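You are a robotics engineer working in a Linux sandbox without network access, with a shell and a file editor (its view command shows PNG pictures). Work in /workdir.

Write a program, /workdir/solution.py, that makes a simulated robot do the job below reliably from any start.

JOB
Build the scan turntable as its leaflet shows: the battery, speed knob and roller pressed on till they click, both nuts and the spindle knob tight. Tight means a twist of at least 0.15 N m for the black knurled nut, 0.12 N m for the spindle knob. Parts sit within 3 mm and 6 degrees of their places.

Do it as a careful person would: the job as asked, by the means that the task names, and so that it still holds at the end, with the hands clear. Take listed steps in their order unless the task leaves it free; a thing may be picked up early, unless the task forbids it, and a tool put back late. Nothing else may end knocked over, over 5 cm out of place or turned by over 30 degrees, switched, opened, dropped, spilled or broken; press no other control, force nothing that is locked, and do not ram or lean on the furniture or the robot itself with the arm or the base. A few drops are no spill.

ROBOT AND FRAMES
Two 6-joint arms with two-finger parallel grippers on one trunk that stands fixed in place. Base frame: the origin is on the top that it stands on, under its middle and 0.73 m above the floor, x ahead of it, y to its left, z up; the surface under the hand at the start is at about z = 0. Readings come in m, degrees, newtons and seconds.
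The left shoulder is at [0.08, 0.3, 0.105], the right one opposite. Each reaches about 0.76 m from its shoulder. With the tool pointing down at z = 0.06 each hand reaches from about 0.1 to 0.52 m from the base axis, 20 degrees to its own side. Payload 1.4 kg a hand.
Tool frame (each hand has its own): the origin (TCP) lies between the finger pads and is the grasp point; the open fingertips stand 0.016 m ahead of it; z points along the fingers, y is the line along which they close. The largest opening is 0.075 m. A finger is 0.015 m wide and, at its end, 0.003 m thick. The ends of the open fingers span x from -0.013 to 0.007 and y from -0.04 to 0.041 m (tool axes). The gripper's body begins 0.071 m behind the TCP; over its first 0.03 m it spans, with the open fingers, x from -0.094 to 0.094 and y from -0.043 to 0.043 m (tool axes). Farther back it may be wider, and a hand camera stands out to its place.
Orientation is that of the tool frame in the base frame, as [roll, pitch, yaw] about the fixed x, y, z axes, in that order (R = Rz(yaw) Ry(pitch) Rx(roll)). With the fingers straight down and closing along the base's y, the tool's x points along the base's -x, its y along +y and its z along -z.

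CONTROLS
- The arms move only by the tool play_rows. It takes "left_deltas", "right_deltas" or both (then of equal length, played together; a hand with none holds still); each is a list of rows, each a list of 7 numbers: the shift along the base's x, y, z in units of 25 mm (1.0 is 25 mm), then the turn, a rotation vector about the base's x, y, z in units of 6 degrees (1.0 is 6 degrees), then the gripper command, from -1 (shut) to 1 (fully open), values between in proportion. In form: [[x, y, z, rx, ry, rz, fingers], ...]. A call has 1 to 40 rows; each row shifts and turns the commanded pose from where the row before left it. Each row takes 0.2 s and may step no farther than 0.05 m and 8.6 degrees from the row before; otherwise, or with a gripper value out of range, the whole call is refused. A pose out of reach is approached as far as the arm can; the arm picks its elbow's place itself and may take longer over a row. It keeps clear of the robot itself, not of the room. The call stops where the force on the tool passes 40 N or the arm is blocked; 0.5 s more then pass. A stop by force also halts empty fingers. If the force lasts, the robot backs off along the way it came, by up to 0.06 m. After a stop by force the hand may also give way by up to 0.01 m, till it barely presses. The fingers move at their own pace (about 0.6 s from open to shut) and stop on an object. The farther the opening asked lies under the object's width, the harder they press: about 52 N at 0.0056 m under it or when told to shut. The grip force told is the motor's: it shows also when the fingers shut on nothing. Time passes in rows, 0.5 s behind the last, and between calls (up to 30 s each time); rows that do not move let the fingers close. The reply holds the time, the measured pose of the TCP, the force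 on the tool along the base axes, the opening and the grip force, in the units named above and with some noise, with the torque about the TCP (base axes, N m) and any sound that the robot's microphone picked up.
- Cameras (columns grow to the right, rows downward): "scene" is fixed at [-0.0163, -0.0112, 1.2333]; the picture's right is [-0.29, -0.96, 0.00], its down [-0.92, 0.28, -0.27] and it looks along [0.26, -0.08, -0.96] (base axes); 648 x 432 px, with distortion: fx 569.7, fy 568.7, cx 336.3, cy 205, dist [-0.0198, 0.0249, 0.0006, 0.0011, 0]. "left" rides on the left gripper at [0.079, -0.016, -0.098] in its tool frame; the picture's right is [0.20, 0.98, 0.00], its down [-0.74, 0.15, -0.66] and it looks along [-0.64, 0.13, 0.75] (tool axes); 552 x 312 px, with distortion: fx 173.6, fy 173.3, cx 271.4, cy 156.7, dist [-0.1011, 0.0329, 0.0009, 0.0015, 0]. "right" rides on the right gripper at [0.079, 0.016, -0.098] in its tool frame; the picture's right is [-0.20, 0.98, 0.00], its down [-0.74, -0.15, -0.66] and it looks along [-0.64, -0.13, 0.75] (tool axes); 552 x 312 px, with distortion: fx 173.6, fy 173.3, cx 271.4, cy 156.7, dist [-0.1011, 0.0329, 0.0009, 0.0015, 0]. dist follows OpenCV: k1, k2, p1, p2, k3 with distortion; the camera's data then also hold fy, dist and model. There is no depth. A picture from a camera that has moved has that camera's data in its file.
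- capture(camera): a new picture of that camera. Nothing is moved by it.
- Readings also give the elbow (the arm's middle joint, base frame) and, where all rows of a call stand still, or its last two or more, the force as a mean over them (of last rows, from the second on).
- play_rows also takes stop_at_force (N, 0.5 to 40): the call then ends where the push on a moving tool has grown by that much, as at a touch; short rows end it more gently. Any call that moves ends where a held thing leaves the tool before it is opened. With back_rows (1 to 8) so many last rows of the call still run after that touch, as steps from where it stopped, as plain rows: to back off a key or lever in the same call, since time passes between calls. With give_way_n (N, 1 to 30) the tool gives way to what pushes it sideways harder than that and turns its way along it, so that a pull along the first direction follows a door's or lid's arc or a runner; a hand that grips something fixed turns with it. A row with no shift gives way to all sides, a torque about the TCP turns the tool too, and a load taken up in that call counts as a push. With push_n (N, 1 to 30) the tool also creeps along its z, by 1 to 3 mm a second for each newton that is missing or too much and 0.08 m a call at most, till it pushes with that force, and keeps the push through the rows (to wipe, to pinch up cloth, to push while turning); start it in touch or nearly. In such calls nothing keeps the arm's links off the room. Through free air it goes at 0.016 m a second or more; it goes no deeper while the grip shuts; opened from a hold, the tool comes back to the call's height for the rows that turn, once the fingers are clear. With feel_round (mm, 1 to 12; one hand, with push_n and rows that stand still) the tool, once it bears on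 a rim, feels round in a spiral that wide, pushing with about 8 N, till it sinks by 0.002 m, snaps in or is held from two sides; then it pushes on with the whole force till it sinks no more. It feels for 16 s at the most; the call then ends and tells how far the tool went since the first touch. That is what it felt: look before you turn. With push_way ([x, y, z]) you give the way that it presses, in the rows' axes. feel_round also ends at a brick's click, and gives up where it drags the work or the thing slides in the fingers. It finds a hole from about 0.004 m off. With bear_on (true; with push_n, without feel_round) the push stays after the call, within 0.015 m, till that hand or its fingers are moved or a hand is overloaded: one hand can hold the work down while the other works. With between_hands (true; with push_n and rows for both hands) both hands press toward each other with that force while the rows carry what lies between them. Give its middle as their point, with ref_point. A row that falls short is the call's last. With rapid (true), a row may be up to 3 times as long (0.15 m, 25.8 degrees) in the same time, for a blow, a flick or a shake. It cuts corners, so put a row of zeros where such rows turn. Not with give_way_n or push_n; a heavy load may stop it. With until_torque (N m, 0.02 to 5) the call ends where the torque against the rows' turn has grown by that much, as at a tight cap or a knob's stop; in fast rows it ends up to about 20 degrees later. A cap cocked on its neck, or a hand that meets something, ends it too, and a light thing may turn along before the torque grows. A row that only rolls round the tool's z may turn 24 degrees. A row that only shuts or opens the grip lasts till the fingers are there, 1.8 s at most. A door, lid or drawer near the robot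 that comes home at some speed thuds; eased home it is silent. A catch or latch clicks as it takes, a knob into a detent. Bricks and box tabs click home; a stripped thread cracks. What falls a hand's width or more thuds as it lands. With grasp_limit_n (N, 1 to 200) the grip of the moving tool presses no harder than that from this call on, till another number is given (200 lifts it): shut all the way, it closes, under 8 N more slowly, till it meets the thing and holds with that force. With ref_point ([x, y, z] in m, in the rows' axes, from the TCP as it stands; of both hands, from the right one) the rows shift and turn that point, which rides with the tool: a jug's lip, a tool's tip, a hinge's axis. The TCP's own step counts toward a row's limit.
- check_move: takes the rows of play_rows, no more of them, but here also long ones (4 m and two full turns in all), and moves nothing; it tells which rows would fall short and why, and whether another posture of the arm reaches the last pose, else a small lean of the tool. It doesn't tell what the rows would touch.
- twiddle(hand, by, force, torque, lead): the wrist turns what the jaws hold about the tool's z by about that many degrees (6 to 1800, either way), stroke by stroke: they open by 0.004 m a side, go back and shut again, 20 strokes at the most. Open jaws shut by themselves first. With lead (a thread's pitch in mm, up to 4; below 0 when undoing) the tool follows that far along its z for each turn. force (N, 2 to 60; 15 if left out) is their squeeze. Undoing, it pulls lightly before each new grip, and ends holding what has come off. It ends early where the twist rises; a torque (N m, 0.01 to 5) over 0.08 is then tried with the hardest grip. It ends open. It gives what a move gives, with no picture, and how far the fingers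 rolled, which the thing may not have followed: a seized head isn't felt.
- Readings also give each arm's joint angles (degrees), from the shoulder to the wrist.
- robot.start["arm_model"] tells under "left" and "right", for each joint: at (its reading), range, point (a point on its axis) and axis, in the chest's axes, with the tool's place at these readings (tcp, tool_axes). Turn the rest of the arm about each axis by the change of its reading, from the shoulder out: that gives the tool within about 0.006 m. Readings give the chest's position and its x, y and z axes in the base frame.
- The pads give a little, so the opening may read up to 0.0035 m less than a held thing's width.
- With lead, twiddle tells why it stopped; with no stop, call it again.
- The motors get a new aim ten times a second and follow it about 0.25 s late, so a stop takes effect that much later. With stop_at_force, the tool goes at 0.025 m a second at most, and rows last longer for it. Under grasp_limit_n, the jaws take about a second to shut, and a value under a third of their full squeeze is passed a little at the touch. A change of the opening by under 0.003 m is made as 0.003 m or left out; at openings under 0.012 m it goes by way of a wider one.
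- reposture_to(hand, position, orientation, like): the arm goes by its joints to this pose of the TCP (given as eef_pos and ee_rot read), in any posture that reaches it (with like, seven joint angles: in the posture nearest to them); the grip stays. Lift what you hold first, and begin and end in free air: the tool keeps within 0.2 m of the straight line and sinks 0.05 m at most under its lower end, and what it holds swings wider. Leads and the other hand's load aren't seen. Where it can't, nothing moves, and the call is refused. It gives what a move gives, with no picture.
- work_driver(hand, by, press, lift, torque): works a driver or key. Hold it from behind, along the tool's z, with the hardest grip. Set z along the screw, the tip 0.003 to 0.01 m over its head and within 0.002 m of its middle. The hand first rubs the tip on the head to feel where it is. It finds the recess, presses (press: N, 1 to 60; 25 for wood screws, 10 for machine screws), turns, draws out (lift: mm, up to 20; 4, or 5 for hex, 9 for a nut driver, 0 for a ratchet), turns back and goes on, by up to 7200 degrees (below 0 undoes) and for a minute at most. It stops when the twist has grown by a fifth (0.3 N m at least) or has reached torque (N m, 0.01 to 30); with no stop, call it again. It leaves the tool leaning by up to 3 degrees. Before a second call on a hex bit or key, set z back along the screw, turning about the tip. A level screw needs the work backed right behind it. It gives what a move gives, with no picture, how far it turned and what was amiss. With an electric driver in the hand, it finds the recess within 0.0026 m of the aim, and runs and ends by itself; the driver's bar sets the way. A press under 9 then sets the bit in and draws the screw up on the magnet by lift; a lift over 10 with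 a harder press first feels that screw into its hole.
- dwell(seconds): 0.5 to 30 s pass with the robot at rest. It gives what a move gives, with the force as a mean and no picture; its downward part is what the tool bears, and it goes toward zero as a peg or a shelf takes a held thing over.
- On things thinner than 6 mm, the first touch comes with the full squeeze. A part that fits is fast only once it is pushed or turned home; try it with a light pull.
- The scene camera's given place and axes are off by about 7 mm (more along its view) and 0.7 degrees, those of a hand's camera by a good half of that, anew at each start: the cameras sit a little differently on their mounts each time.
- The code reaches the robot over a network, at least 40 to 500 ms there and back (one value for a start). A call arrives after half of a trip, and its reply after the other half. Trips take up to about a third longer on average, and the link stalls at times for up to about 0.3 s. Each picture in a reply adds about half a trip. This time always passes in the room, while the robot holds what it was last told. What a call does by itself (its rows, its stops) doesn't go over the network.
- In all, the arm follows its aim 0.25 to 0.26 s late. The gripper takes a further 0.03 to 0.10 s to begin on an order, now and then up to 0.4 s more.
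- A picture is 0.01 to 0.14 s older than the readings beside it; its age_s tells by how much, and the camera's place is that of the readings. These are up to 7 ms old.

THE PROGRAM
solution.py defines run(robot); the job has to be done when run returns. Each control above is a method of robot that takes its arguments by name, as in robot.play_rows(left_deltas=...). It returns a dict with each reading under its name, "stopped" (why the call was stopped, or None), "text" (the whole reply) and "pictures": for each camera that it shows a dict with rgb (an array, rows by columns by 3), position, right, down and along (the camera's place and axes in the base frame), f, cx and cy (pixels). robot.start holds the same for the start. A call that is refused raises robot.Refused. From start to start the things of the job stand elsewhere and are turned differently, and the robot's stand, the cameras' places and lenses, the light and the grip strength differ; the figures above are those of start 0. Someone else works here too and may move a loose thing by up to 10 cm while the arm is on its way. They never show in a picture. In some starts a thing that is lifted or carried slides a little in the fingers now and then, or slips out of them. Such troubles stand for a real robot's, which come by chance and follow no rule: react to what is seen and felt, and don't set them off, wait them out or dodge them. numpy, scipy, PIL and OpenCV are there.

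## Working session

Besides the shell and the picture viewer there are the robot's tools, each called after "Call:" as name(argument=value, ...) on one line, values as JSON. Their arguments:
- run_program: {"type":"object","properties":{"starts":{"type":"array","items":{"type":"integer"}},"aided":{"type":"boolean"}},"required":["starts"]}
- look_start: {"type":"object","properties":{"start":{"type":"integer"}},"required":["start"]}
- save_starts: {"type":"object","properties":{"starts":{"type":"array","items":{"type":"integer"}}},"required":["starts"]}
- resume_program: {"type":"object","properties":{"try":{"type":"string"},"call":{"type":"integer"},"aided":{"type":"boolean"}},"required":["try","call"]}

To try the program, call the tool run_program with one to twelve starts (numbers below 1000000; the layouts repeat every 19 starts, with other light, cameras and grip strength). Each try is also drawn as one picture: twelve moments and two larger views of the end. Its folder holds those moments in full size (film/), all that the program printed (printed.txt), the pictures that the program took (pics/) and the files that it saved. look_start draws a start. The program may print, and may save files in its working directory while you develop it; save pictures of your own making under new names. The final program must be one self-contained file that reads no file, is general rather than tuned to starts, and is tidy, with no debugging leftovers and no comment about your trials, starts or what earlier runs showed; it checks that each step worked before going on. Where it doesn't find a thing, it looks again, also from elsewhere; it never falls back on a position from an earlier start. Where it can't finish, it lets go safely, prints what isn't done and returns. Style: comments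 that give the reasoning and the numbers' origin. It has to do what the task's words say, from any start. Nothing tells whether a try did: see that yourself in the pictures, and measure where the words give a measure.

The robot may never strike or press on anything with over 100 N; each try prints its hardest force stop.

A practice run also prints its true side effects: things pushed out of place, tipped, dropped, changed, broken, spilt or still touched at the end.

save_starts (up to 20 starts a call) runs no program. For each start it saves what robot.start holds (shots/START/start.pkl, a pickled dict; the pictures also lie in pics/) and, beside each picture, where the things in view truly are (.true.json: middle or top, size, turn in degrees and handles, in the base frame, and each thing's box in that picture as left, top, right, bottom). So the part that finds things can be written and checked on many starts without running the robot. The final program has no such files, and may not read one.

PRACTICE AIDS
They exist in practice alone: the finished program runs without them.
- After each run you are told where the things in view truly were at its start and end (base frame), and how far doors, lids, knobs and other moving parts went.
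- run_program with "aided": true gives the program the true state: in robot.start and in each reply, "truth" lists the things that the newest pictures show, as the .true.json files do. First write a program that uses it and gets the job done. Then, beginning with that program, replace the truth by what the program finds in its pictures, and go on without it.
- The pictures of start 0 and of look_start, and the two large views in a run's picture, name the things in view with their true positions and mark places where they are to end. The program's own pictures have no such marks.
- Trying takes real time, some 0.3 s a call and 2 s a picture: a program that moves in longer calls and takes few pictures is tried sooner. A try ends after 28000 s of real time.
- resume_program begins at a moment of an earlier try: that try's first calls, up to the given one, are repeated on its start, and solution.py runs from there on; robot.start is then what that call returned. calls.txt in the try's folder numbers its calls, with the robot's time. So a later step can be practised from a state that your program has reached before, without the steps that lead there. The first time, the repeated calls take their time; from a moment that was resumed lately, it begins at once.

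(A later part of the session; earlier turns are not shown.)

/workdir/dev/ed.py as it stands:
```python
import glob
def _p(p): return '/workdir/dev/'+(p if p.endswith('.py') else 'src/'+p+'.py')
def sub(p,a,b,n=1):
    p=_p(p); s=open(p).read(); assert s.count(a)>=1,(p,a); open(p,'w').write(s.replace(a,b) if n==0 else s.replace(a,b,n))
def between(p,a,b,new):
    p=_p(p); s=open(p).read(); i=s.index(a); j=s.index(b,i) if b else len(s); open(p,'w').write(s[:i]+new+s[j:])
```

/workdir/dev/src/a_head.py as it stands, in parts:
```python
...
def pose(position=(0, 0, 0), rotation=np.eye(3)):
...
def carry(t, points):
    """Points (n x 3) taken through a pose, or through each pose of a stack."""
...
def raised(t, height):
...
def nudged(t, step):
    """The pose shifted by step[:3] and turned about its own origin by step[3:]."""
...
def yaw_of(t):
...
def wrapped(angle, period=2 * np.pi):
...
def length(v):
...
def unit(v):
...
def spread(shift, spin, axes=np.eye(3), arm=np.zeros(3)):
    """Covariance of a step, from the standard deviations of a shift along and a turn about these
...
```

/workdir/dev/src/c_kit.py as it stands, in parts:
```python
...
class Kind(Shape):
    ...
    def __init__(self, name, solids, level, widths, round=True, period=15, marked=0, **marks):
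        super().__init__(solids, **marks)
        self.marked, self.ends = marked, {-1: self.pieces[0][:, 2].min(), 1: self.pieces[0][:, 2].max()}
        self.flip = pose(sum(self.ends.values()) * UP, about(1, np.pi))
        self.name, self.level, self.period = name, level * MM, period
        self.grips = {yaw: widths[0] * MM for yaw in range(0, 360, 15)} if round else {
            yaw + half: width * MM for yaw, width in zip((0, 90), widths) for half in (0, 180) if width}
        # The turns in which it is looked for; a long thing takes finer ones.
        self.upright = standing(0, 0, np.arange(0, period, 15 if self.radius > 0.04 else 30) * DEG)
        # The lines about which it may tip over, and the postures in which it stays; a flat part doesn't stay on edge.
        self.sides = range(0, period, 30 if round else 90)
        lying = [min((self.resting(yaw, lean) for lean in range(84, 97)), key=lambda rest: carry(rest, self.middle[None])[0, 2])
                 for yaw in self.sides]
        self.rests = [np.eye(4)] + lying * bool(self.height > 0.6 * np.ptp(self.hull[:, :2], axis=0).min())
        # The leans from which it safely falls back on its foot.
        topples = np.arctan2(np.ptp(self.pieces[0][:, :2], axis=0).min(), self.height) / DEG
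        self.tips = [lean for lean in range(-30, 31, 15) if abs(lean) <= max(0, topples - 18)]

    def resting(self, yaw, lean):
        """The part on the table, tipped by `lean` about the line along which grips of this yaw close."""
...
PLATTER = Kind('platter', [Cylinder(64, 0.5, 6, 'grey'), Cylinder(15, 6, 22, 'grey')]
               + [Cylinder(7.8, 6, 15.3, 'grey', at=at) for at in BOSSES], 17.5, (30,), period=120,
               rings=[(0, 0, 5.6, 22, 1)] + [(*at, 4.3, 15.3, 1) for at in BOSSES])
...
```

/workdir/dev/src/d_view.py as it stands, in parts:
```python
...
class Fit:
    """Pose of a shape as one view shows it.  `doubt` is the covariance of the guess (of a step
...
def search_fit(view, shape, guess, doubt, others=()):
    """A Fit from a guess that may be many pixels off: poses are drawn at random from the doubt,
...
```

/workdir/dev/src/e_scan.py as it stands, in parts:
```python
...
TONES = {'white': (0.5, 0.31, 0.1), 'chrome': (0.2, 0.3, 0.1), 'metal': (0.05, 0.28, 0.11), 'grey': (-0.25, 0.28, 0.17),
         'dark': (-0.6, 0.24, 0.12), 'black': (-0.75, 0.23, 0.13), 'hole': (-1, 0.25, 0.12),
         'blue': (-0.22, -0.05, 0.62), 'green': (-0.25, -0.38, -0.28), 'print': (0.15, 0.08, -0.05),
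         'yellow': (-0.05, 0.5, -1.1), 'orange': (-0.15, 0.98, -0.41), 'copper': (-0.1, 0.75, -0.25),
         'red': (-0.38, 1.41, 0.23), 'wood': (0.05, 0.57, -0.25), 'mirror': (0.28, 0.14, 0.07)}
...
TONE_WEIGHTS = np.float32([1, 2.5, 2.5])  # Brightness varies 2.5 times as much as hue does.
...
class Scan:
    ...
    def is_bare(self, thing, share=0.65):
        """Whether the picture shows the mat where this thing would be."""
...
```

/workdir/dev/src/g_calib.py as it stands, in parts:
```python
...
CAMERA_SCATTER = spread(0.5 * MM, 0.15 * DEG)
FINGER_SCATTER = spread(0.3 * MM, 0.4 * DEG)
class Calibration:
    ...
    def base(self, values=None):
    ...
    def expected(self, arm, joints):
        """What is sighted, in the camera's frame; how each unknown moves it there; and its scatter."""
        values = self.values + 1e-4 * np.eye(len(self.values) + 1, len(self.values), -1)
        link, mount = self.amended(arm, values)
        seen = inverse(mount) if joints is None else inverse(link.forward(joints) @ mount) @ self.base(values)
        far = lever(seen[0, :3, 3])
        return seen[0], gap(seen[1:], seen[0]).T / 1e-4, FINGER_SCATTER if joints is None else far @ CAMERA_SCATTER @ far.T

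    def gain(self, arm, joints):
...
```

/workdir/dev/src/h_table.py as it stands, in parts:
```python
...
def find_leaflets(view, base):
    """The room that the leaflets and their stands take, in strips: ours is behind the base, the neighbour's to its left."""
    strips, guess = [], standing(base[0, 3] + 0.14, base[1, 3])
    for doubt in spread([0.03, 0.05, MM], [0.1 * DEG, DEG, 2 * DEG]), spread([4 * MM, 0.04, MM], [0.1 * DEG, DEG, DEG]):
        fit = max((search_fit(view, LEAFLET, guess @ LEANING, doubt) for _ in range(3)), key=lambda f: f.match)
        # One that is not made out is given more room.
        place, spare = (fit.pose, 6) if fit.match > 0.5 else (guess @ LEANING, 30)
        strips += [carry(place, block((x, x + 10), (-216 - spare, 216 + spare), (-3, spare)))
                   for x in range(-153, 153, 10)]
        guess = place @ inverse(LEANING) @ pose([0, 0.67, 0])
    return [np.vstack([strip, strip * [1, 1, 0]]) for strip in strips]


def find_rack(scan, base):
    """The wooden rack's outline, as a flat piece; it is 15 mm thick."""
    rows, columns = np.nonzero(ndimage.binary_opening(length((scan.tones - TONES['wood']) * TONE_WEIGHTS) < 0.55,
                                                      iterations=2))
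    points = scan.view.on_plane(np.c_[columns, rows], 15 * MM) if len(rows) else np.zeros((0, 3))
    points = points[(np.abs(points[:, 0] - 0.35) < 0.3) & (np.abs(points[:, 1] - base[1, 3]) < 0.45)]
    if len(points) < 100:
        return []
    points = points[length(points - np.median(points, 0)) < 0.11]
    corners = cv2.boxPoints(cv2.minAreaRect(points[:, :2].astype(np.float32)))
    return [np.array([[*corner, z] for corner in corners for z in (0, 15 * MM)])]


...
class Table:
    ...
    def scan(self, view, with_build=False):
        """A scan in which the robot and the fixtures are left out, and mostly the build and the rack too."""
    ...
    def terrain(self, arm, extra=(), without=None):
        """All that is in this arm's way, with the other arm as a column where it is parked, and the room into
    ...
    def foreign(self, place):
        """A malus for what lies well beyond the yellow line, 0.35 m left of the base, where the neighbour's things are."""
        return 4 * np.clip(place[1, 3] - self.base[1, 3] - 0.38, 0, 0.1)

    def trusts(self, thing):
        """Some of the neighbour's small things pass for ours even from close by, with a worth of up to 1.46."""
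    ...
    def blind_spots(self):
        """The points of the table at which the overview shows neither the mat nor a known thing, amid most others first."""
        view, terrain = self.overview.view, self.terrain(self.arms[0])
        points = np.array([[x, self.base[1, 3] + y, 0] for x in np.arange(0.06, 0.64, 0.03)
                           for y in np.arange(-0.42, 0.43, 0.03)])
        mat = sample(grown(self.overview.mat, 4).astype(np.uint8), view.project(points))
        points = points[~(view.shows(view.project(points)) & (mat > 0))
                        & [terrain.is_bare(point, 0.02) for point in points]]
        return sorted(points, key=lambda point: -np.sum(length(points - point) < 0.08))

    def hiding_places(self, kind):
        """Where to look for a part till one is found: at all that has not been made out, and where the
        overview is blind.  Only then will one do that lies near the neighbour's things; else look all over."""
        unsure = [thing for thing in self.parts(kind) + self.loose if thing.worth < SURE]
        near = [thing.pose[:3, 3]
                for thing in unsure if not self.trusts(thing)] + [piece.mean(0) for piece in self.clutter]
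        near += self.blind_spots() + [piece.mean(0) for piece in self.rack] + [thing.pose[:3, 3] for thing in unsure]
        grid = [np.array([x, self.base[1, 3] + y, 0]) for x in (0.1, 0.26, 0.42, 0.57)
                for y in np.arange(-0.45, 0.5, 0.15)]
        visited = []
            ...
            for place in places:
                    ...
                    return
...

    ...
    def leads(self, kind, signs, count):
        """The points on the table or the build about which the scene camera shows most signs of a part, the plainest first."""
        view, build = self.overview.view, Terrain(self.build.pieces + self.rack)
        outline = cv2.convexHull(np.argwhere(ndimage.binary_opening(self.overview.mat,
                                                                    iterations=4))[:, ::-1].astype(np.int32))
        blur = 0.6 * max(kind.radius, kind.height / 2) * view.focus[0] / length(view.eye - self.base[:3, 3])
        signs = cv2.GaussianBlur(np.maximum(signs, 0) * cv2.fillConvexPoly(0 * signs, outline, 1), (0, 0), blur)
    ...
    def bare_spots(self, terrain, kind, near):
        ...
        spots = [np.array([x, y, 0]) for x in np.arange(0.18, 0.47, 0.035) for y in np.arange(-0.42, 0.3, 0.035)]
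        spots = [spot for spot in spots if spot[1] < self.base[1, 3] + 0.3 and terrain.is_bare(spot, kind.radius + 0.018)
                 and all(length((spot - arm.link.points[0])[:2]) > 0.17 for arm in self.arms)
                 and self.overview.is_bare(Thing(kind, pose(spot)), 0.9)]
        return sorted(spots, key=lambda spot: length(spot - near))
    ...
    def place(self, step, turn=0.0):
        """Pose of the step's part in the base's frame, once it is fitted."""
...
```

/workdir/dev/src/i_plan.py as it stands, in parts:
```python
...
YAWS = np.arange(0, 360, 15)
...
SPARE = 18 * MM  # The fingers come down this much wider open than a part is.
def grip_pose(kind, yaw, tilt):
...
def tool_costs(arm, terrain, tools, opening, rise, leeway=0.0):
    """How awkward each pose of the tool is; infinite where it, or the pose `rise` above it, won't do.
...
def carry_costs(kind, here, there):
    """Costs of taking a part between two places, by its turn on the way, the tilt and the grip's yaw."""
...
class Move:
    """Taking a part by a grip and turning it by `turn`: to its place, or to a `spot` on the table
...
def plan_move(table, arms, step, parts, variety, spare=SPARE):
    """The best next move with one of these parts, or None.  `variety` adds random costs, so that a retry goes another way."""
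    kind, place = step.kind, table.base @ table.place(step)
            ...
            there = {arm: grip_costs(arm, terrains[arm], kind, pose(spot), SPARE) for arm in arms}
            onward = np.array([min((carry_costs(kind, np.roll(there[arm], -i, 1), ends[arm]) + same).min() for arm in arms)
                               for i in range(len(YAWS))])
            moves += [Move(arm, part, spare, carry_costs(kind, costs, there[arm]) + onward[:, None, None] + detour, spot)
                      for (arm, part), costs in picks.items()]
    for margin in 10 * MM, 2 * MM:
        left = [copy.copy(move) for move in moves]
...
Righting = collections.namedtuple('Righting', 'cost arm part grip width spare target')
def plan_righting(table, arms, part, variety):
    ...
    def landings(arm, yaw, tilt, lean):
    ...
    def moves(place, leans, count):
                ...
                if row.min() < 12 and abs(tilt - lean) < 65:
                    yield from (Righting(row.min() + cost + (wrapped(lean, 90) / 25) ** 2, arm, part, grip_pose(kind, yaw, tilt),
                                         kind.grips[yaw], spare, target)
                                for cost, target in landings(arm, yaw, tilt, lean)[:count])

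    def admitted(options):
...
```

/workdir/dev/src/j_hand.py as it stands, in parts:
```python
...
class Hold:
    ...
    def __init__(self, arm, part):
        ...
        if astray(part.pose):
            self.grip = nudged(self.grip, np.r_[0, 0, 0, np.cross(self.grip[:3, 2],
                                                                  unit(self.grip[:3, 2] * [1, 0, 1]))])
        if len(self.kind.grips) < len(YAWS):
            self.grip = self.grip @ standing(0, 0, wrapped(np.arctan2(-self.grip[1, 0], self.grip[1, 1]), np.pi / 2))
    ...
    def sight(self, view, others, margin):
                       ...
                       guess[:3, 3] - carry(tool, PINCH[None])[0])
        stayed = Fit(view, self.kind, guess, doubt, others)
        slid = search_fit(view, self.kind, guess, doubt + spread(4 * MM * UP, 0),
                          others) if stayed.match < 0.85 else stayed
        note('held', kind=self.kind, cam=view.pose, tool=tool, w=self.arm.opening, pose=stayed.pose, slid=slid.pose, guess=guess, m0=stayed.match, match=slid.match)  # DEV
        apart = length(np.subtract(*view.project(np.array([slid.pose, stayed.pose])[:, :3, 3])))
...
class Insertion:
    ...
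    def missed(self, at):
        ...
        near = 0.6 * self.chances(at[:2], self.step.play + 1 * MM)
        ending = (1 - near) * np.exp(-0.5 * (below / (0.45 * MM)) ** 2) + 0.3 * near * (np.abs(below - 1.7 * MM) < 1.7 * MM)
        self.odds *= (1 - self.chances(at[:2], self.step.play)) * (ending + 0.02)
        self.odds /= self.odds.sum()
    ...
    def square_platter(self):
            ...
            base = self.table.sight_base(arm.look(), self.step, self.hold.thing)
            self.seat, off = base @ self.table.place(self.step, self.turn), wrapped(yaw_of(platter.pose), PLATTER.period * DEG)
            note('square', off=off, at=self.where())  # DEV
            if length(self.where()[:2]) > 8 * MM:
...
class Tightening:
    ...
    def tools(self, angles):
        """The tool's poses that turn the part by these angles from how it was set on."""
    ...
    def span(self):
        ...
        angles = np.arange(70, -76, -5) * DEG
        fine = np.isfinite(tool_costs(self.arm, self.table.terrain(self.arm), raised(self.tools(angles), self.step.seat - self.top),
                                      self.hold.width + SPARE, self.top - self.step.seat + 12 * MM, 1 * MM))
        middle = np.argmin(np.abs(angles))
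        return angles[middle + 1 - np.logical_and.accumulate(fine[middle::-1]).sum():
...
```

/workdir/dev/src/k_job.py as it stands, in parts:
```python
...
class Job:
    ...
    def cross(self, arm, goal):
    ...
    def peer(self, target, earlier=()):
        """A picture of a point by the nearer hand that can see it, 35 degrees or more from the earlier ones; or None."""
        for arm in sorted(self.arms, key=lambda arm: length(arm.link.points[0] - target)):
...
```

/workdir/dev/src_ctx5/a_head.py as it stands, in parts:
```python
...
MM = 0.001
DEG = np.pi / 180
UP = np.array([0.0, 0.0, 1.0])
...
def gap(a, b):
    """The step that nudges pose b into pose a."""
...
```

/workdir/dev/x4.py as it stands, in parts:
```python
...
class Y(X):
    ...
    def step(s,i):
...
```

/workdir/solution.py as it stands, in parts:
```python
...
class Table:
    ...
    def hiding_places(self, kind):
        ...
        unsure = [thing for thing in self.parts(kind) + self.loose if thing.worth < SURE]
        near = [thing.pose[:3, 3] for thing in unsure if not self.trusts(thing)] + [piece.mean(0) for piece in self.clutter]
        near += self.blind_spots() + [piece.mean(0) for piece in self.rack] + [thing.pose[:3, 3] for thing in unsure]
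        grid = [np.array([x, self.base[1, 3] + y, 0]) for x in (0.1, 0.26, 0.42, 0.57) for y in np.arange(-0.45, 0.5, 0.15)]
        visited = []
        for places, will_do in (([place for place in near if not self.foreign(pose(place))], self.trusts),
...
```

```bash
cd /workdir/dev; cp -r src src_bak20; cat > /tmp/x.py <<'EOF'
from ed import *
sub('c_kit','''        lying = [min((self.resting(yaw, lean) for lean in range(84, 97)), key=lambda rest: carry(rest, self.middle[None])[0, 2])
                 for yaw in self.sides]
''','''        lying = [min((self.resting(yaw, lean) for lean in range(84, 97)),
                     key=lambda rest: carry(rest, self.middle[None])[0, 2]) for yaw in self.sides]
''')
sub('g_calib','''        return seen[0], gap(seen[1:], seen[0]).T / 1e-4, FINGER_SCATTER if joints is None else far @ CAMERA_SCATTER @ far.T
''','''        scatter = FINGER_SCATTER if joints is None else far @ CAMERA_SCATTER @ far.T
        return seen[0], gap(seen[1:], seen[0]).T / 1e-4, scatter
''')
sub('h_table','''"""The room that the leaflets and their stands take, in strips: ours is behind the base, the neighbour's to its left."""''',
 '''"""The room that the leaflets and their stands take, in strips: ours behind the base, the neighbour's beside it."""''')
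sub('h_table','''"""A malus for what lies well beyond the yellow line, 0.35 m left of the base, where the neighbour's things are."""''',
 '''"""A malus for what lies well beyond the yellow line, 0.35 m left of the base, on the neighbour's side."""''')
sub('h_table','''"""The points of the table at which the overview shows neither the mat nor a known thing, amid most others first."""''',
 '''"""Points of the table where the overview shows neither the mat nor a known thing, amid most others first."""''')
sub('h_table','''"""The points on the table or the build about which the scene camera shows most signs of a part, the plainest first."""''',
 '''"""Points on the table or the build where the scene camera shows most signs of a part, the plainest first."""''')
sub('h_table','''        spots = [spot for spot in spots if spot[1] < self.base[1, 3] + 0.3 and terrain.is_bare(spot, kind.radius + 0.018)
''','''        spots = [spot for spot in spots if spot[1] < self.base[1, 3] + 0.3
                 and terrain.is_bare(spot, kind.radius + 0.018)
''')
sub('h_table','''        near = [thing.pose[:3, 3]
                for thing in unsure if not self.trusts(thing)] + [piece.mean(0) for piece in self.clutter]
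        near += self.blind_spots() + [piece.mean(0) for piece in self.rack] + [thing.pose[:3, 3] for thing in unsure]
''','''        near = [thing.pose[:3, 3] for thing in unsure if not self.trusts(thing)]
        near += [piece.mean(0) for piece in self.clutter] + self.blind_spots()
        near += [piece.mean(0) for piece in self.rack] + [thing.pose[:3, 3] for thing in unsure]
''')
sub('h_table','''        outline = cv2.convexHull(np.argwhere(ndimage.binary_opening(self.overview.mat,
                                                                    iterations=4))[:, ::-1].astype(np.int32))
''','''        mat = ndimage.binary_opening(self.overview.mat, iterations=4)
        outline = cv2.convexHull(np.argwhere(mat)[:, ::-1].astype(np.int32))
''')
sub('h_table','''    rows, columns = np.nonzero(ndimage.binary_opening(length((scan.tones - TONES['wood']) * TONE_WEIGHTS) < 0.55,
                                                      iterations=2))
''','''    wooden = length((scan.tones - TONES['wood']) * TONE_WEIGHTS) < 0.55
    rows, columns = np.nonzero(ndimage.binary_opening(wooden, iterations=2))
''')
sub('i_plan','''    """The best next move with one of these parts, or None.  `variety` adds random costs, so that a retry goes another way."""''',
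'''    """The best next move with one of these parts, or None.  `variety` adds random costs, so that retries differ."""''')
sub('i_plan','''            onward = np.array([min((carry_costs(kind, np.roll(there[arm], -i, 1), ends[arm]) + same).min() for arm in arms)
                               for i in range(len(YAWS))])
            moves += [Move(arm, part, spare, carry_costs(kind, costs, there[arm]) + onward[:, None, None] + detour, spot)
                      for (arm, part), costs in picks.items()]
''','''            onward = np.array([min((carry_costs(kind, np.roll(there[arm], -i, 1), ends[arm]) + same).min()
                                   for arm in arms) for i in range(len(YAWS))])[:, None, None]
            moves += [Move(arm, part, spare, carry_costs(kind, costs, there[arm]) + onward + detour, spot)
                      for (arm, part), costs in picks.items()]
''')
sub('i_plan','''                    yield from (Righting(row.min() + cost + (wrapped(lean, 90) / 25) ** 2, arm, part, grip_pose(kind, yaw, tilt),
                                         kind.grips[yaw], spare, target)
                                for cost, target in landings(arm, yaw, tilt, lean)[:count])
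''','''                    for cost, target in landings(arm, yaw, tilt, lean)[:count]:
                        yield Righting(row.min() + cost + (wrapped(lean, 90) / 25) ** 2, arm, part,
                                       grip_pose(kind, yaw, tilt), kind.grips[yaw], spare, target)
''')
sub('j_hand','''            self.grip = nudged(self.grip, np.r_[0, 0, 0, np.cross(self.grip[:3, 2],
                                                                  unit(self.grip[:3, 2] * [1, 0, 1]))])
''','''            axis = self.grip[:3, 2]
            self.grip = nudged(self.grip, np.r_[0, 0, 0, np.cross(axis, unit(axis * [1, 0, 1]))])
''')
sub('j_hand','''        stayed = Fit(view, self.kind, guess, doubt, others)
        slid = search_fit(view, self.kind, guess, doubt + spread(4 * MM * UP, 0),
                          others) if stayed.match < 0.85 else stayed
''','''        slid = stayed = Fit(view, self.kind, guess, doubt, others)
        if stayed.match < 0.85:
            slid = search_fit(view, self.kind, guess, doubt + spread(4 * MM * UP, 0), others)
''')
sub('j_hand','''        ending = (1 - near) * np.exp(-0.5 * (below / (0.45 * MM)) ** 2) + 0.3 * near * (np.abs(below - 1.7 * MM) < 1.7 * MM)
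''','''        on_rim, wedged = np.exp(-0.5 * (below / (0.45 * MM)) ** 2), np.abs(below - 1.7 * MM) < 1.7 * MM
        ending = (1 - near) * on_rim + 0.3 * near * wedged
''')
sub('j_hand','''            self.seat, off = base @ self.table.place(self.step, self.turn), wrapped(yaw_of(platter.pose), PLATTER.period * DEG)
''','''            self.seat = base @ self.table.place(self.step, self.turn)
            off = wrapped(yaw_of(platter.pose), PLATTER.period * DEG)
''')
sub('j_hand','''        fine = np.isfinite(tool_costs(self.arm, self.table.terrain(self.arm), raised(self.tools(angles), self.step.seat - self.top),
                                      self.hold.width + SPARE, self.top - self.step.seat + 12 * MM, 1 * MM))
''','''        tools = raised(self.tools(angles), self.step.seat - self.top)
        fine = np.isfinite(tool_costs(self.arm, self.table.terrain(self.arm), tools, self.hold.width + SPARE,
                                      self.top - self.step.seat + 12 * MM, 1 * MM))
''')
sub('k_job','''"""A picture of a point by the nearer hand that can see it, 35 degrees or more from the earlier ones; or None."""''',
'''"""A picture of a point by the nearer hand that can see it, 35 degrees or more from earlier ones; or None."""''')
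EOF
PYTHONPATH=. python /tmp/x.py; python wrap.py; cat src/e_scan.py | sed -n 1,276p
```

```text
# ---------------------------------------------------------------------------
# Finding things: each kind is drawn into the picture, to see where it explains the colours.
# ---------------------------------------------------------------------------

# A tone is log brightness, log red over green, and log blue over green, all counted from the
# mat's, so that exposure and colour cast drop out.  These are the measured tones of upper faces.
TONES = {'white': (0.5, 0.31, 0.1), 'chrome': (0.2, 0.3, 0.1), 'metal': (0.05, 0.28, 0.11), 'grey': (-0.25, 0.28, 0.17),
         'dark': (-0.6, 0.24, 0.12), 'black': (-0.75, 0.23, 0.13), 'hole': (-1, 0.25, 0.12),
         'blue': (-0.22, -0.05, 0.62), 'green': (-0.25, -0.38, -0.28), 'print': (0.15, 0.08, -0.05),
         'yellow': (-0.05, 0.5, -1.1), 'orange': (-0.15, 0.98, -0.41), 'copper': (-0.1, 0.75, -0.25),
         'red': (-0.38, 1.41, 0.23), 'wood': (0.05, 0.57, -0.25), 'mirror': (0.28, 0.14, 0.07)}
SHADE = np.array([-0.4, -0.1, -0.05])  # What a side face differs by.
ROUGHLY = spread(3 * MM, 3 * DEG)
TONE_WEIGHTS = np.float32([1, 2.5, 2.5])  # Brightness varies 2.5 times as much as hue does.


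def grown(mask, pixels):
    return cv2.dilate(mask.astype(np.uint8), cv2.getStructuringElement(cv2.MORPH_ELLIPSE, (2 * pixels + 1,) * 2)) > 0


def astray(place):
    """Whether a part at this place does not stand on the mat, as it does at first."""
    return lean_of(place) > 6 * DEG or place[2, 3] > 5 * MM


def underneath(kind, place):
    """The point under the middle of a part at this place, at the height at which it rests."""
    return np.r_[carry(place, kind.middle[None])[0, :2], max(0.0, carry(place, kind.hull)[:, 2].min())]


class Sighting(Thing):
    """`gain` is how much of the picture's difference from bare mat the thing explains;
    `quality`, up to 1, how fully it does so, and how clear of other things it stands.  `worth`
    is how far it is believed, and `doubt` the covariance of its pose."""
    upside_down = False  # Then `pose` is that of an upright part with the same outline.

    def __init__(self, shape, place, gain=0.0, quality=0.5):
        super().__init__(shape, place)
        self.gain, self.quality, self.worth, self.doubt = gain, quality, quality, ROUGHLY

    @property
    def fallen(self):
        return self.upside_down or astray(self.pose)


class Scan:
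    """The tones of a view, but for the pixels that the `known` convex pieces cover."""
    BORDER = 4

    def __init__(self, view, known=()):
        self.view = view = copy.copy(view)
        view.blind = view.blind.copy()
        for piece in known:
            view.blank(piece, 1)
        tones = np.log(view.rgb + 12) @ np.float32([[1 / 3, 1, 0], [1 / 3, -1, -1], [1 / 3, 0, 1]])
        green = (tones[..., 1] < -0.15) & (np.abs(tones[..., 2] + 0.13) < 0.15)
        self.tones = tones - np.median(tones[green], 0) if green.any() else tones
        # Shadows only darken the mat; glare brightens it and washes out its colour.
        light, red, blue = cv2.split(cv2.GaussianBlur(self.tones, (0, 0), 0.8))
        yellow = (blue < -0.5) & (np.abs(red - 0.3) < 0.35) & (light > -0.38)
        self.open = np.float32((view.blind == 0) & ~self.yellow_line(yellow))
        self.mat = self.open * ((np.abs(blue) < 0.11) & (red > -0.17) & (light > -0.7)
                                & (red < np.interp(light, [-0.7, 0, 0.4], [0.06, 0.11, 0.23])))
        pure = self.open * ~grown(self.mat == 0, 1)
        self.backdrop = (cv2.GaussianBlur(self.tones * pure[..., None], (0, 0), 6)
                         / (cv2.GaussianBlur(pure, (0, 0), 6)[..., None] + 0.01))
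        self.excess = (self.tones - self.backdrop) * TONE_WEIGHTS * self.open[..., None]

    def yellow_line(self, yellow):
        """The pixels of the line on the mat.  The idler's hub is yellow too, but only 35 mm wide."""
        labels = ndimage.label(yellow)[0]
        corners = [[[across.start, down.start], [across.stop, down.stop]]
                   for down, across in ndimage.find_objects(labels)]
        long = [label for label, ends in enumerate(corners, 1) if length(np.subtract(*self.view.on_plane(ends))) > 0.08]
        return grown(np.isin(labels, long), 2)

    def draw(self, shape, place):
        """A patch with the thing's tones times their cover, the cover, and the patch's corner."""
        faces = []
        for solid, piece in zip(shape.solids, Thing(shape, place).pieces):
            # Of a ball, or of a solid that does not stand level, most of what shows faces up.
            level, tone = abs(place[2, 2]) > 0.9 and not isinstance(solid, Ball), np.array(TONES[solid.colour])
            top = [(piece[piece[:, 2] > piece[:, 2].max() - MM], tone)]
            faces.append([(piece, tone + SHADE * level)] + top * int(level))
        faces = sum(sorted(faces, key=lambda solid: -length(solid[0][0].mean(0) - self.view.eye)), [])
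        faces += [(carry(place, points), TONES[colour]) for points, colour in shape.patches if place[2, 2] > 0.9]
        pixels = self.view.project(np.vstack([points for points, _ in faces]))
        low = np.floor(pixels.min(0)).astype(int) - self.BORDER
        size = np.minimum(np.ceil(pixels.max(0)).astype(int) + self.BORDER + 1 - low, self.view.size)
        fine = 3 if size.max() < 50 else 1
        patch = np.zeros((*size[::-1] * fine, 4), np.float32)
        outlines = np.split(((pixels - low + 0.5) * fine).astype(np.int32),
                            np.cumsum([len(points) for points, _ in faces]))
        for outline, (_, tone) in zip(outlines, faces):
            cv2.fillConvexPoly(patch, cv2.convexHull(outline), (*tone, 1))
        patch = cv2.GaussianBlur(cv2.resize(patch, size, interpolation=cv2.INTER_AREA), (0, 0), 0.7)
        return patch[..., :3], patch[..., 3], low

    @staticmethod
    def window(image, low, high):
        """Part of an image; it is zero beyond the image's edges."""
        return cv2.warpAffine(image, np.float32([[1, 0, -low[0]], [0, 1, -low[1]]]), high - low,
                              flags=cv2.INTER_NEAREST)

    def is_bare(self, thing, share=0.65):
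        """Whether the picture shows the mat where this thing would be."""
        _, cover, low = self.draw(thing.shape, thing.pose)
        return (self.window(self.mat, low, low + cover.shape[::-1]) * cover).sum() > share * cover.sum()

    def lacks(self, thing):
        """Whether a thing is gone.  Glare may give it the mat's tone, but leaves its edges."""
        return self.is_bare(thing) and Fit(self.view, thing.shape, thing.pose, spread(1.5 * MM, 1 * DEG)).match < 0.5

    def match(self, shape, place, reach, count=1):
        """The best sightings of a thing within `reach` pixels of this place."""
        tones, cover, low = self.draw(shape, place)
        high = low + cover.shape[::-1]
        excess, visible, mat = (self.window(image, low - reach, high + reach)
                                for image in (self.excess, self.open, self.mat))
        expected = (tones - cover[..., None] * self.window(self.backdrop, low, high).mean((0, 1))) * TONE_WEIGHTS
        power, body = (expected * expected).sum(2), cover > 0.1
        rim = grown(body, 3) & ~grown(body, 1)
        total = lambda image, kernel: cv2.matchTemplate(image, kernel.astype(np.float32), cv2.TM_CCORR)
        gain = 2 * total(excess, expected) - total(visible, power)
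        quality = (gain / np.maximum(total((excess * excess).sum(2), body), 0.6 * power.sum() + 1e-3)
                   * np.minimum(1, total(mat, rim) / np.maximum(0.85 * total(visible, rim), 0.5 * rim.sum() + 1)))
        score = np.maximum(gain, 0) * quality
        rows, columns = np.nonzero(score == cv2.dilate(score, np.ones((7, 7))))
        best = np.argsort(-quality[rows, columns])[:count]
        middle = carry(place, shape.middle[None])
        moved = self.view.on_plane(self.view.project(middle) + np.c_[columns[best], rows[best]] - reach, middle[0, 2])
        return [Sighting(shape, shifted(place, shift), gain[at], quality[at])
                for shift, at in zip(moved - middle, zip(rows[best], columns[best]))]

    def search(self, shape, postures, wanted, tile=64, least=0.45):
        """Sightings of a shape in any of these postures, wherever `wanted` holds for its middle.
        Within a tile of the picture a thing looks much the same, wherever it is."""
        found = []
        for corner in itertools.product(*(range(0, size, tile) for size in self.view.size)):
            corners = corner + tile * np.array([[0.5, 0.5], [0, 0], [0, 1], [1, 0], [1, 1]])
            spots = self.view.on_plane(corners, carry(postures[0], shape.middle[None])[0, 2])
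            if wanted(spots).any() and self.window(self.open - self.mat, *corners[1::3].astype(int)).sum() > 8:
                for posture in postures:
                    for seen in self.match(shape, shifted(posture, spots[0] * [1, 1, 0]), tile // 2 + 2, 3):
                        if seen.quality > least - 0.2 and wanted(seen.pose[:3, 3]):
                            found += self.match(shape, seen.pose, 3)
        return [seen for seen in found if seen.quality > least]

    def evidence(self, colours, solids):
        """For each pixel, from -1 to 1, how much better one of these colours explains it than the mat does,
        with these solids (convex pieces and their colours) on it.  A face may be lit or in the shade."""
        expected = np.array([self.backdrop] * 2)
        for piece, colour in sorted(solids, key=lambda solid: solid[0][:, 2].max()):
            for image, look in zip(expected, (colour, colour.replace('metal', 'dark'))):  # Metal mirrors the plate.
                cv2.fillConvexPoly(image, cv2.convexHull(self.view.project(piece).round().astype(np.int32)),
                                   TONES[look])
        misfit = lambda tones: length(np.maximum(np.abs(self.tones - tones - SHADE / 2) - np.abs(SHADE) / 2, 0)
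                                      * TONE_WEIGHTS)
        behind, own = (1 - self.mat) * misfit(expected).min(0), np.min([misfit(TONES[colour]) for colour in colours], 0)
        return cv2.GaussianBlur(np.float32(self.open * (behind - own) / np.maximum(behind + own, 0.3)), (0, 0), 0.7)

    def news(self, earlier):
        """For each pixel, how plainly something has turned up there since an earlier scan by the same camera."""
        change = cv2.GaussianBlur((self.tones - earlier.tones) * TONE_WEIGHTS, (0, 0), 1)
        return np.float32(length(change) * (self.open - self.mat) * earlier.open)

    def strangers(self, things):
        """Blocks over the patches that are neither mat, nor the yellow line, nor one of these things.
        Larger patches than the platter's are floor or wall."""
        labels = ndimage.label(ndimage.binary_opening((self.open > self.mat) & (self.tones[..., 2] > -0.4),
                                                      np.ones((3, 3))))[0]
        for thing in things:
            pixels = np.clip(self.view.project(np.vstack(thing.pieces)), 0, self.view.size - 1).astype(int)
            labels[np.isin(labels, labels[pixels[:, 1], pixels[:, 0]])] = 0
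        patches = [np.argwhere(labels == label)[:, ::-1] for label in np.unique(labels)[1:]]
        return [self.view.on_plane(pixels, 10 * MM) + 15 * MM * UP for pixels in patches if 20 < len(pixels) < 4000]


def overlap(a, b):
    """Whether two things on the table would take up the same room."""
    ends = [np.vstack(thing.pieces)[:, :2].astype(np.float32) / MM for thing in (a, b)]
    return cv2.intersectConvexConvex(*map(cv2.convexHull, ends))[0] > 20


def likeliest(sightings):
    """The best sightings that can all be true at once."""
    kept = []
    for seen in sorted(sightings, key=lambda seen: -seen.gain * seen.quality):
        if not any(overlap(seen, other) for other in kept):
            kept.append(seen)
    return kept


def skin(kind, count=240):
    """For each solid of a part: evenly strewn points on its outside, their normals, and its colours."""
    hulls = [ConvexHull(piece) for piece in kind.pieces]
    for solid, hull in zip(kind.solids, hulls):
        corners = hull.points[hull.simplices]
        areas = length(np.cross(corners[:, 1] - corners[:, 0], corners[:, 2] - corners[:, 0]))
        faces = np.searchsorted(np.cumsum(areas), np.arange(0, areas.sum(), 2 * sum(h.area for h in hulls) / count))
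        points, normals = (RANDOM.dirichlet([1, 1, 1], len(faces))[..., None]
                           * corners[faces]).sum(1), hull.equations[faces, :3]
        outside = ~np.any([other.hides(points, 1 * MM * normals + 1e-9) for other in kind.solids], 0)
        prints = [colour for _, colour in kind.patches if colour != 'hole']
        yield points[outside], normals[outside], [solid.colour] + prints


def is_reversed(kind, place, scans):
    """Whether these scans show a part's mark on the other end than it has in this pose.  Over the middle of
    a plain end the log brightness varies by under 0.03, over a marked one by over 0.07."""
    middle = 0.45 * np.ptp(kind.hull, axis=0) / 2 * (np.argwhere(np.ones((9, 9, 1))) / 4 - [1, 1, 0])
    votes = 0.0
    for scan, (end, height) in itertools.product(scans, kind.ends.items()):
        points = carry(place, middle + height * UP)
        pixels, facing = scan.view.project(points), end * unit(scan.view.eye - points[0]) @ place[:3, 2]
        if facing > 0.25 and scan.view.shows(pixels).all():
            note('end', end=end, facing=facing, std=sample(scan.tones[..., 0], pixels).std())  # DEV
            votes += end * kind.marked * facing ** 2 * np.clip(sample(scan.tones[..., 0], pixels).std() - 0.05,
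                                                               -0.03, 0.03)
    return votes < 0


def find_stray(kind, scans, solids, others, near):
    """A part that lies anyhow within some 2 cm of a point on the table or the build, from pictures of it
    from several sides.  Random poses are bred toward those that cover most of its colours in all of them
    and stay out of the known solids, and then also toward those whose edges fit."""
    parts, terrain = list(skin(kind)), Terrain([piece for piece, _ in solids])
    outside = np.vstack([points for points, _, _ in parts])
    maps = [(scan.view, points, normals, scan.evidence(colours, solids))
            for points, normals, colours in parts if 'mirror' not in colours for scan in scans]

    def cover(places):
        total = 0
        for view, points, normals, image in maps:
            facing = np.maximum(unit(carry(inverse(places), view.eye[None])) @ normals.T, 0)[:, 0]
            total += (facing * sample(image, view.project(carry(places, points)))).sum(1)
        sunk = terrain.distance(carry(places, outside[::3]) + 3 * MM * UP) == 0
        return 4 * total / len(outside) / len(scans) - sunk.mean(1)  # A body's mean outline is a quarter of its skin.

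    def breed(posture, sway):
        places = posture[None]
        width = np.array([0.012, 0.012, (0.012 + near[2] / 3) * sway, 15 * DEG * sway, 15 * DEG * sway, 20 * DEG])
        for count, blur in (400, 0), (100, 0), (60, 0), (100, 2), (100, 1.5), (60, 1.2), (60, 1):
            steps = width * RANDOM.normal(size=(count, 6))
            places = np.vstack([places, nudged(RANDOM.choice(places, count) @ pose(kind.middle), steps)
                                @ pose(-kind.middle)])
            worth = cover(places)
            if blur:
                worth += 1.5 * np.mean([edge_scores(scan.view, kind, places[0], places, others, blur)
                                        for scan in scans], 0)
            places, width = places[np.argsort(-worth)[:4]], np.minimum(width, [8 * MM] * 3 + [30 * DEG] * 3) * 0.72
        return worth.max() - 0.1 * sway - (lean_of(places[0]) > 135 * DEG), places[0], sway

    # Each family starts with another posture and heading.  Most parts rest level, on the mat or on the plate.
    heights = {0, PLATE * MM, near[2]} if terrain.distance(near) < 0.03 else {0}
    postures = [(raised(rest, height), 0.1) for rest in kind.rests for height in heights]
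    postures += [(raised(kind.resting(yaw, lean), near[2] / 2 + 5 * MM), 1) for yaw in kind.sides
                 for lean in (20, 60, 110)]
    families = [breed(standing(*near[:2], heading * DEG) @ posture, sway) for posture, sway in postures
                for heading in range(0, 360, 45)]
    options = []
    for worth, place, sway in sorted(families, key=lambda family: -family[0])[:4]:
        doubt = spread(1.5 * MM, np.array([4 * sway, 4 * sway, 4]) * DEG, arm=-place[:3, :3] @ kind.middle)
        matches = []
        for scan in scans:
            fit = Fit(scan.view, kind, place, doubt, others)
            place, doubt, matches = fit.pose, fit.doubt + spread(0.7 * MM, 0.5 * DEG), matches + [fit.match]
        options.append((worth + np.mean(matches), Sighting(kind, place, cover(place[None])[0], np.mean(matches))))
        options[-1][1].doubt = doubt
    part = max(options, key=lambda option: option[0])[1]
    if is_reversed(kind, part.pose, scans):
        part.upside_down = lean_of(part.pose) < 45 * DEG
        part.pose = part.pose if part.upside_down else part.pose @ kind.flip
    return part
```

```bash
cd /workdir/dev; cat src/f_arm.py
```

```text
# ---------------------------------------------------------------------------
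# Driving an arm.
# ---------------------------------------------------------------------------

WIDEST = 0.075
PINCH = np.array([1, 0, 11]) * MM  # The middle of the pads' ends, 5 mm behind the fingertips.
# Friction keeps each joint this far behind its command (measured by reversing small steps).
SLACK = np.radians([0.25, 0.6, 0.5, 0.55, 0.43, 0.38])
# N m per radian that a joint is held off its command (from the readings while pressing on the base).
STIFFNESS = np.array([80, 80, 80, 10, 10, 10])
# Leaning outward and back, with the fingers 0.22 m up, an arm is out of the other's way, and hides
# little of the table even from a scene camera far to its side.
PARKED = np.radians([-115, 20, 55, 80, 90, 0])
LINK_RADIUS = 0.04
ROW_UNITS = np.repeat([25 * MM, 6 * DEG], 3)
ROW_GRAIN = np.repeat([0.1 * MM, 0.01 * DEG], 3)  # The robot rounds each row so; unheeded, that adds up to centimetres.
# With the elbow bent less than this, the hand strays centimetres from its readings unless the elbow moves slowly.
STRAIGHT = 42 * DEG
OUT_OF_REACH = 'out of reach'


class Arm:
    """Joint angles are those that the motors read.  `motors` turns them into the poses in which the
    robot reads and is commanded, `link` into true poses, as calibration has found them."""

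    def __init__(self, robot, side):
        self.robot, self.side = robot, side
        self.link = self.motors = Linkage(robot.start['arm_model'][side], np.array(robot.start['chest position']))
        self.sounds = ''         # All that has been heard since this was last emptied.
        self.read(robot.start)
        self.mount = self.told_mount = inverse(self.tool) @ View(robot.start['pictures'][side]).told
        self.take_stand()
        self.bias = np.zeros(6)  # What it takes beyond the slack to bring the joints to their goal.
        self.span = WIDEST       # The opening that is asked for.

    def take_stand(self):
        """At first and after each stop, the robot's command is where the arm stands."""
        self.command = self.motors.forward(self.joints)  # The rows only ever shift it.
        self.aim = self.joints   # The same as motor angles.
        self.goal = self.joints  # What the joints should read by now.
        self.lag = np.zeros(6)   # The way in which each joint last moved.

    def read(self, reply):
        value = lambda name: np.array(reply[f'{self.side}_{name}'], float)
        self.joints = np.radians(value('joint angles'))[JOINTS]
        self.sharpen(pose(value('eef_pos'), Rotation.from_euler('xyz', value('ee_rot'), degrees=True).as_matrix()))
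        self.torque, self.opening = value('ft_torque'), float(value('opening'))
        self.force = value('wrist_force')  # DEV
        self.sounds += str(reply.get('heard') or '')

    def sharpen(self, told):
        """The joint angles are rounded more coarsely than the tool's pose."""
        finer = self.motors.inverse(told)
        if np.all(np.abs(finer - self.joints) < 10 * DEG):
            self.joints = finer

    @property
    def tool(self):
        return self.link.forward(self.joints)

    @property
    def sent(self):
        """Where the tool was last sent."""
        return self.link.forward(self.goal)

    @property
    def held_up(self):
        """How far the tool stands above where it was sent: a measure of how hard it presses."""
        return self.tool[2, 3] - self.sent[2, 3]

    @property
    def parked(self):
        return length(self.goal - PARKED) < 5 * DEG

    def pieces(self, with_hand):
        """Convex pieces that cover the arm, with the plate that it stands on."""
        tool, points, _ = self.link.frames(self.joints)
        foot, ball = points[0] * [1, 1, 0], Ball(1.4 * LINK_RADIUS / MM, 0, 'dark').surface(0.02)
        ends = [*points[1:5 if with_hand else 4]]
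        links = [np.vstack([a + ball, b + ball]) for a, b in zip(ends, ends[1:])]
        hand = [carry(tool, piece) for piece in hand_pieces(self.opening)]
        return [foot + block((-40, 40), (-104, 104), (0, 4))] + links + hand * with_hand

    def reaches(self, joints, margin=3 * DEG):
        return self.link.room(joints) > margin

    def bend(self, joints):
        """The elbow's angle, as it reads or as the true pose of the tool needs it, whichever is less."""
        return np.minimum(joints, np.nan_to_num(self.motors.inverse(self.link.forward(joints))))[..., 2]

    def course(self, aims, pace):
        """Motor angles for the rows that lead through these aims, `pace` times as long as they may be.
        A fast move ends softly, or the arm would swing in the next picture."""
        course = [self.aim]
        for aim in aims:
            ends = self.motors.forward(np.linspace(course[-1], aim, 9))
            steps = 8 * gap(ends[1:], ends[:-1])
            count = max(length(steps[:, :3]).max() / 0.046, length(steps[:, 3:]).max() / (8.2 * DEG),
                        np.abs(aim - course[-1]).max() / (9 * DEG)) / pace
            course += list(np.linspace(course[-1], aim, max(1, int(np.ceil(count))) + 1)[1:])
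        counts = 1 + np.abs(np.diff(np.minimum(self.bend(np.array(course)), STRAIGHT))) // (1.5 * DEG)
        course[1:] = [aim for a, b, count in zip(course, course[1:], counts)
                      for aim in np.linspace(a, b, int(count) + 1)[1:]]
        while np.abs(course[-1] - course[-2])[:4].max() > 2 * DEG:
            course.insert(-1, (course[-2] + course[-1]) / 2)
        return np.array(course[1:])

    def rows(self, course, span):
        """A row for each of these motor angles, and the command after them."""
        rows, command = [], self.command
        for tool in self.motors.forward(course):
            step = np.round(gap(tool, command) / ROW_GRAIN) * ROW_GRAIN
            command = nudged(command, step)
            rows.append([*map(float, step / ROW_UNITS), 2 * span / WIDEST - 1])
        return rows, command

    def admits(self, joints, span, margin=10 * MM):
        """Asks the robot whether it would let the hand come down into this posture, and this far to
        each side on the way, or finds that too near its body.  The other arm must be parked."""
        sides = margin * np.array([[1, 0, 0], [0, 1, 0], [-1, 0, 0], [0, -1, 0]])
        stages = [self.lifted(joints, height) for height in (0.12, 0.08, 0.05, 0)]
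        near = self.link.inverse(shifted(self.link.forward(np.array(stages))[:, None], sides)).reshape(-1, 6)
        course = np.vstack([np.linspace(self.aim, stages[0], 18)[1:],
                            near[self.reaches(near) & (near[:, 2] > 20 * DEG)]])
        return 'fall short' not in self.robot.check_move(**{f'{self.side}_deltas': self.rows(course, span)[0]})['text']

    def drive(self, aims, pace, **options):
        """Gives why the robot stopped short of the last of these motor angles, or None."""
        rows, command = self.rows(self.course(aims, pace), self.span)
        for first in range(0, len(rows), 40):
            reply = self.robot.play_rows(**{f'{self.side}_deltas': rows[first:first + 40]}, **options)
            self.read(reply)
            if reply['stopped'] or OUT_OF_REACH in reply['text']:
                self.take_stand()
                return reply['stopped'] or OUT_OF_REACH
        self.command, self.aim = command, aims[-1]
        return None

    def attempt(self, path, pace=0.3, **options):
        """Moves through these joint angles, commanding each joint ahead by its slack.  Gives why
        the robot stopped short, or None."""
        path, aims = np.atleast_2d(path), []
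        if not np.all(self.reaches(path, -3 * DEG)):
            raise Setback(f'the {self.side} arm cannot reach there')
        for goal in path:
            self.lag = np.where(np.abs(goal - self.goal) > 0.06 * DEG, np.sign(goal - self.goal), self.lag)
            self.goal = goal
            aims.append(np.clip(goal + self.bias + SLACK * self.lag, self.motors.low + 0.3 * DEG,
                                self.motors.high - 0.3 * DEG))
        return self.drive(aims, pace, **options)

    def follow(self, path, pace=0.3):
        way = np.vstack([self.goal, path])
        stop = self.attempt(path, pace)
        if stop == OUT_OF_REACH:  # Too near the robot's body, where only the way back is sure to be free.
            self.attempt(way[np.argmin(from_line(self.joints[None], way[:-1], way[1:]))::-1], pace)
        if stop:
            raise Setback(stop)

    def slide(self, *tools, step=8 * MM, pace=0.3):
        """Moves the tool in straight lines through these poses, by at most `step` a row.  At the end
        of the arm's reach, the way is cut short where it would stretch the elbow."""
        way = [self.sent]
        for tool in tools:
            run = gap(tool, way[-1])
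            count = 1 + int(max(length(run[:3]), 0.1 * length(run[3:])) / step)
            way += list(nudged(way[-1], np.linspace(0, 1, count + 1)[1:, None] * run))
        path = self.link.inverse(np.array(way[1:]))
        self.follow(np.vstack([path[:-1][path[:-1, 2] > 15 * DEG], path[-1]]), pace)

    def rise(self, height):
        """Goes straight up from where the tool stands, as far as the arm can."""
        path = self.link.inverse(raised(self.tool, np.linspace(0, height, 2 + int(height / (8 * MM)))))
        path = path[np.logical_and.accumulate(self.reaches(path, 0) & (path[:, 2] > 15 * DEG))]
        stop = len(path) and self.attempt(path)
        if stop and stop != OUT_OF_REACH:
            raise Setback(stop)

    def pressing(self, joints, point, force):
        """The goals with which these postures press straight down on a point that the tool bears on.  A
        goal straight below it would also push sideways, as the wrist is so much softer than the arm."""
        goals = joints - force * self.link.jacobian(joints, point[None])[..., 2, :] / STIFFNESS
        return np.clip(goals, self.link.low + 2 * DEG, self.link.high - 2 * DEG)

    def push(self, point, force):
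        self.follow([self.pressing(self.joints, point, force)] * 3, 0.2)

    def softness(self, point):
        """How far below a point that the tool sticks on the command must lie, for each newton."""
        rates = self.link.jacobian(self.joints, point[None])[:3]
        return 1 / np.linalg.inv(rates / STIFFNESS @ rates.T)[2, 2]

    def relax(self):
        """Takes the pressure off what the tool bears on."""
        self.goal, self.lag = self.joints, np.zeros(6)
        self.follow(self.goal)

    def set_fingers(self, span):
        self.span = float(np.clip(span, 0, WIDEST))
        self.follow(self.goal)

    def learn(self):
        """In free air, takes what the joints lack of their goal into the bias.  Each move scatters by
        0.2 degrees in every joint, so misses of that size count only half; friction explains 1.6 at most."""
        miss = self.goal - self.joints
        self.bias = np.clip(self.bias + miss - 0.5 * np.clip(miss, -0.4 * DEG, 0.4 * DEG), -1.6 * DEG, 1.6 * DEG)

    def dip(self, tool, drop):
        """Lowers the tool into a pose from `drop` above it.  Friction makes small corrections jump; but after
        a little swing to the side every joint comes the same way each time, so that the miss repeats."""
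        over = raised(tool, max(drop, self.sent[2, 3] - tool[2, 3]))
        side = 2 * MM * self.link.frames(self.joints)[2][1]
        self.slide(raised(self.sent, over[2, 3] - self.sent[2, 3]), shifted(over, side), over, tool, step=6 * MM)

    def land(self, tool, drift):
        """Dips the open fingers till they are in this pose, allowing for the `drift` so far.  Gives the new drift."""
        for _ in range(4):
            self.dip(shifted(tool, -drift), 10 * MM)
            miss = (self.tool - tool)[:3] @ np.r_[PINCH, 1]
            drift = np.clip(drift + 0.7 * miss, -10 * MM, 10 * MM)
            note('land', miss=miss, drift=drift, bend=self.bend(self.joints))  # DEV
            if length(miss[:2]) < 1.5 * MM and abs(miss[2]) < 2 * MM:
                break
        return drift

    def look(self):
        """A picture from the hand, with the fingers masked."""
        for _ in range(3):  # A picture is older than its readings, so the arm must have come to rest.
            before, view = self.tool, View(self.robot.capture(camera=self.side)['pictures'][self.side])
            self.sharpen(view.told @ inverse(self.told_mount))
            if length(gap(self.tool, before)[:3]) < 2 * MM:
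                break
        view.arm, view.joints, view.pose = self, self.joints, self.tool @ self.mount
        for piece in hand_pieces(self.opening):
            view.blank(carry(self.tool, piece), 3)
        return view

    def clearances(self, terrain, joints, opening, load=np.zeros((0, 3))):
        """For each of a stack of postures, the room around each of the balls that fill the hand
        (its tips first) and the arm's links, and around the points of a load."""
        tool, points, _ = self.link.frames(joints)
        hand = np.vstack([finger_balls(opening), body_balls(self.mount[:3, 3]), np.c_[load, np.zeros(len(load))]])
        middles = carry(tool, hand[:, :3])
        # The robot halts a hand 30 to 70 mm from the middle of its own upper arm, so room there counts half.
        own = (np.minimum(from_line(middles, points[..., 1, :], points[..., 2, :]),
                          from_line(middles, points[..., 1, :], points[..., 0, :] * [1, 1, 0])) - hand[:, 3]
               - 0.025) / 2
        shares = [(1, 0.7)] + [(2, share) for share in np.linspace(0, 1, 6)] + [(3, 1)]
        links = np.stack([points[..., i, :] * (1 - s) + points[..., i + 1, :] * s for i, s in shares], -2)
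        return np.concatenate([np.minimum(terrain.distance(middles) - hand[:, 3], own),
                               terrain.distance(links) - LINK_RADIUS], -1)

    def lifted(self, joints, height, radius=0.0):
        """The posture with the TCP above at this height, and at least this far from the shoulder's axis.  Where
        the arm is too short for that the tool leans outward; where the wrist would bend too far it moves outward."""
        tool = self.link.forward(joints)
        away = (tool[:3, 3] - self.link.points[0]) * [1, 1, 0]
        if tool[2, 3] >= height and length(away) >= radius:
            return joints
        leans, shifts = (axis.reshape(-1, 1)
                         for axis in np.meshgrid(np.arange(0, 76, 3) * DEG, np.arange(0, 0.1, 0.015)))
        tops = [*tool[:2, 3], max(height, tool[2, 3])] + (shifts + max(0.0, radius - length(away))) * unit(away)
        options = self.link.inverse(pose(tops, turn(-leans * self.link.frames(joints)[2][1]) @ tool[:3, :3]))
        options = options[np.argsort((leans / (12 * DEG) + shifts / 0.015)[:, 0])]
        options = options[self.reaches(options, 2 * DEG)]
        options = options[self.bend(options) > STRAIGHT - 4 * DEG] if len(options) else options
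        return options[0] if len(options) else joints

    def route(self, terrain, goal, load=np.zeros((0, 3)), floor=0.0, margin=0.018):
        """Joint angles of a clear way to a goal: up to `floor` at least, out from the shoulder, across and down, as
        low as will do.  Near its ends a way may be as tight as they are.  Gives the way and how much room it lacks."""
        best, heights = None, np.r_[floor, np.arange(max(floor, 0.03) + 0.02, 0.28, 0.03)]
        # A hand that swings within 14 cm of the shoulder's axis may meet the arm; a retry gets another radius.
        for height, radius in itertools.product(heights, (RANDOM.uniform(0.15, 0.19), 0.0)):
            sides = []
            for end in self.goal, goal:
                low = self.link.forward(end)[2, 3]
                side = [end] + [self.lifted(end, z) for z in np.arange(height, low + 0.005, -0.03)[::-1]]
                sides.append(side + [self.lifted(side[-1], 0, radius)])
            way = np.array(sides[0] + sides[1][::-1])
            fine = np.vstack([np.linspace(a, b, 2 + int(np.abs(b - a).max() / (1.5 * DEG)))
                              for a, b in zip(way, way[1:])])
            clear = self.clearances(terrain, fine, self.span or self.opening, load)
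            points = self.link.forward(fine)[:, :3, 3]
            needed = np.min([clear[i] - 2 * MM + 0.2 * length(points - points[i])[:, None] for i in (0, -1)], 0)
            lack = (np.minimum(needed, margin) - clear).max()
            if best is None or lack < best[1] - MM:
                best = way[1:], lack
            if lack <= 2 * MM:
                break
        return best

    def vantages(self, terrain, target, distances, margin, slants=(20,)):
        """Clear postures in which the camera sees a point from these distances, `slants` degrees off
        the tool's z (at 39 the fingers are in the way).  Gives them and the cameras' poses."""
        grid = np.meshgrid(np.arange(0, 360, 15), np.arange(-20, 61, 10), (-20, 0, 20), slants, distances)
        yaw, tilt, bank, slant, distance = (axis.ravel() for axis in grid)
        rotation = about(2, yaw * DEG) @ about(1, -tilt * DEG) @ about(0, bank * DEG) @ TOOL_DOWN
        sight = distance[:, None] * np.c_[-np.sin(slant * DEG), 0 * slant, np.cos(slant * DEG)] + self.mount[:3, 3]
        joints = self.link.inverse(pose(target - (rotation @ sight[..., None])[..., 0], rotation))
        joints = joints[self.reaches(joints, 6 * DEG)]
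        if len(joints):
            joints = joints[(self.clearances(terrain, joints, WIDEST).min(1) > margin)
                            & (self.bend(joints) > STRAIGHT + 5 * DEG)]
        return joints, self.link.forward(joints) @ self.mount if len(joints) else np.zeros((0, 4, 4))
```

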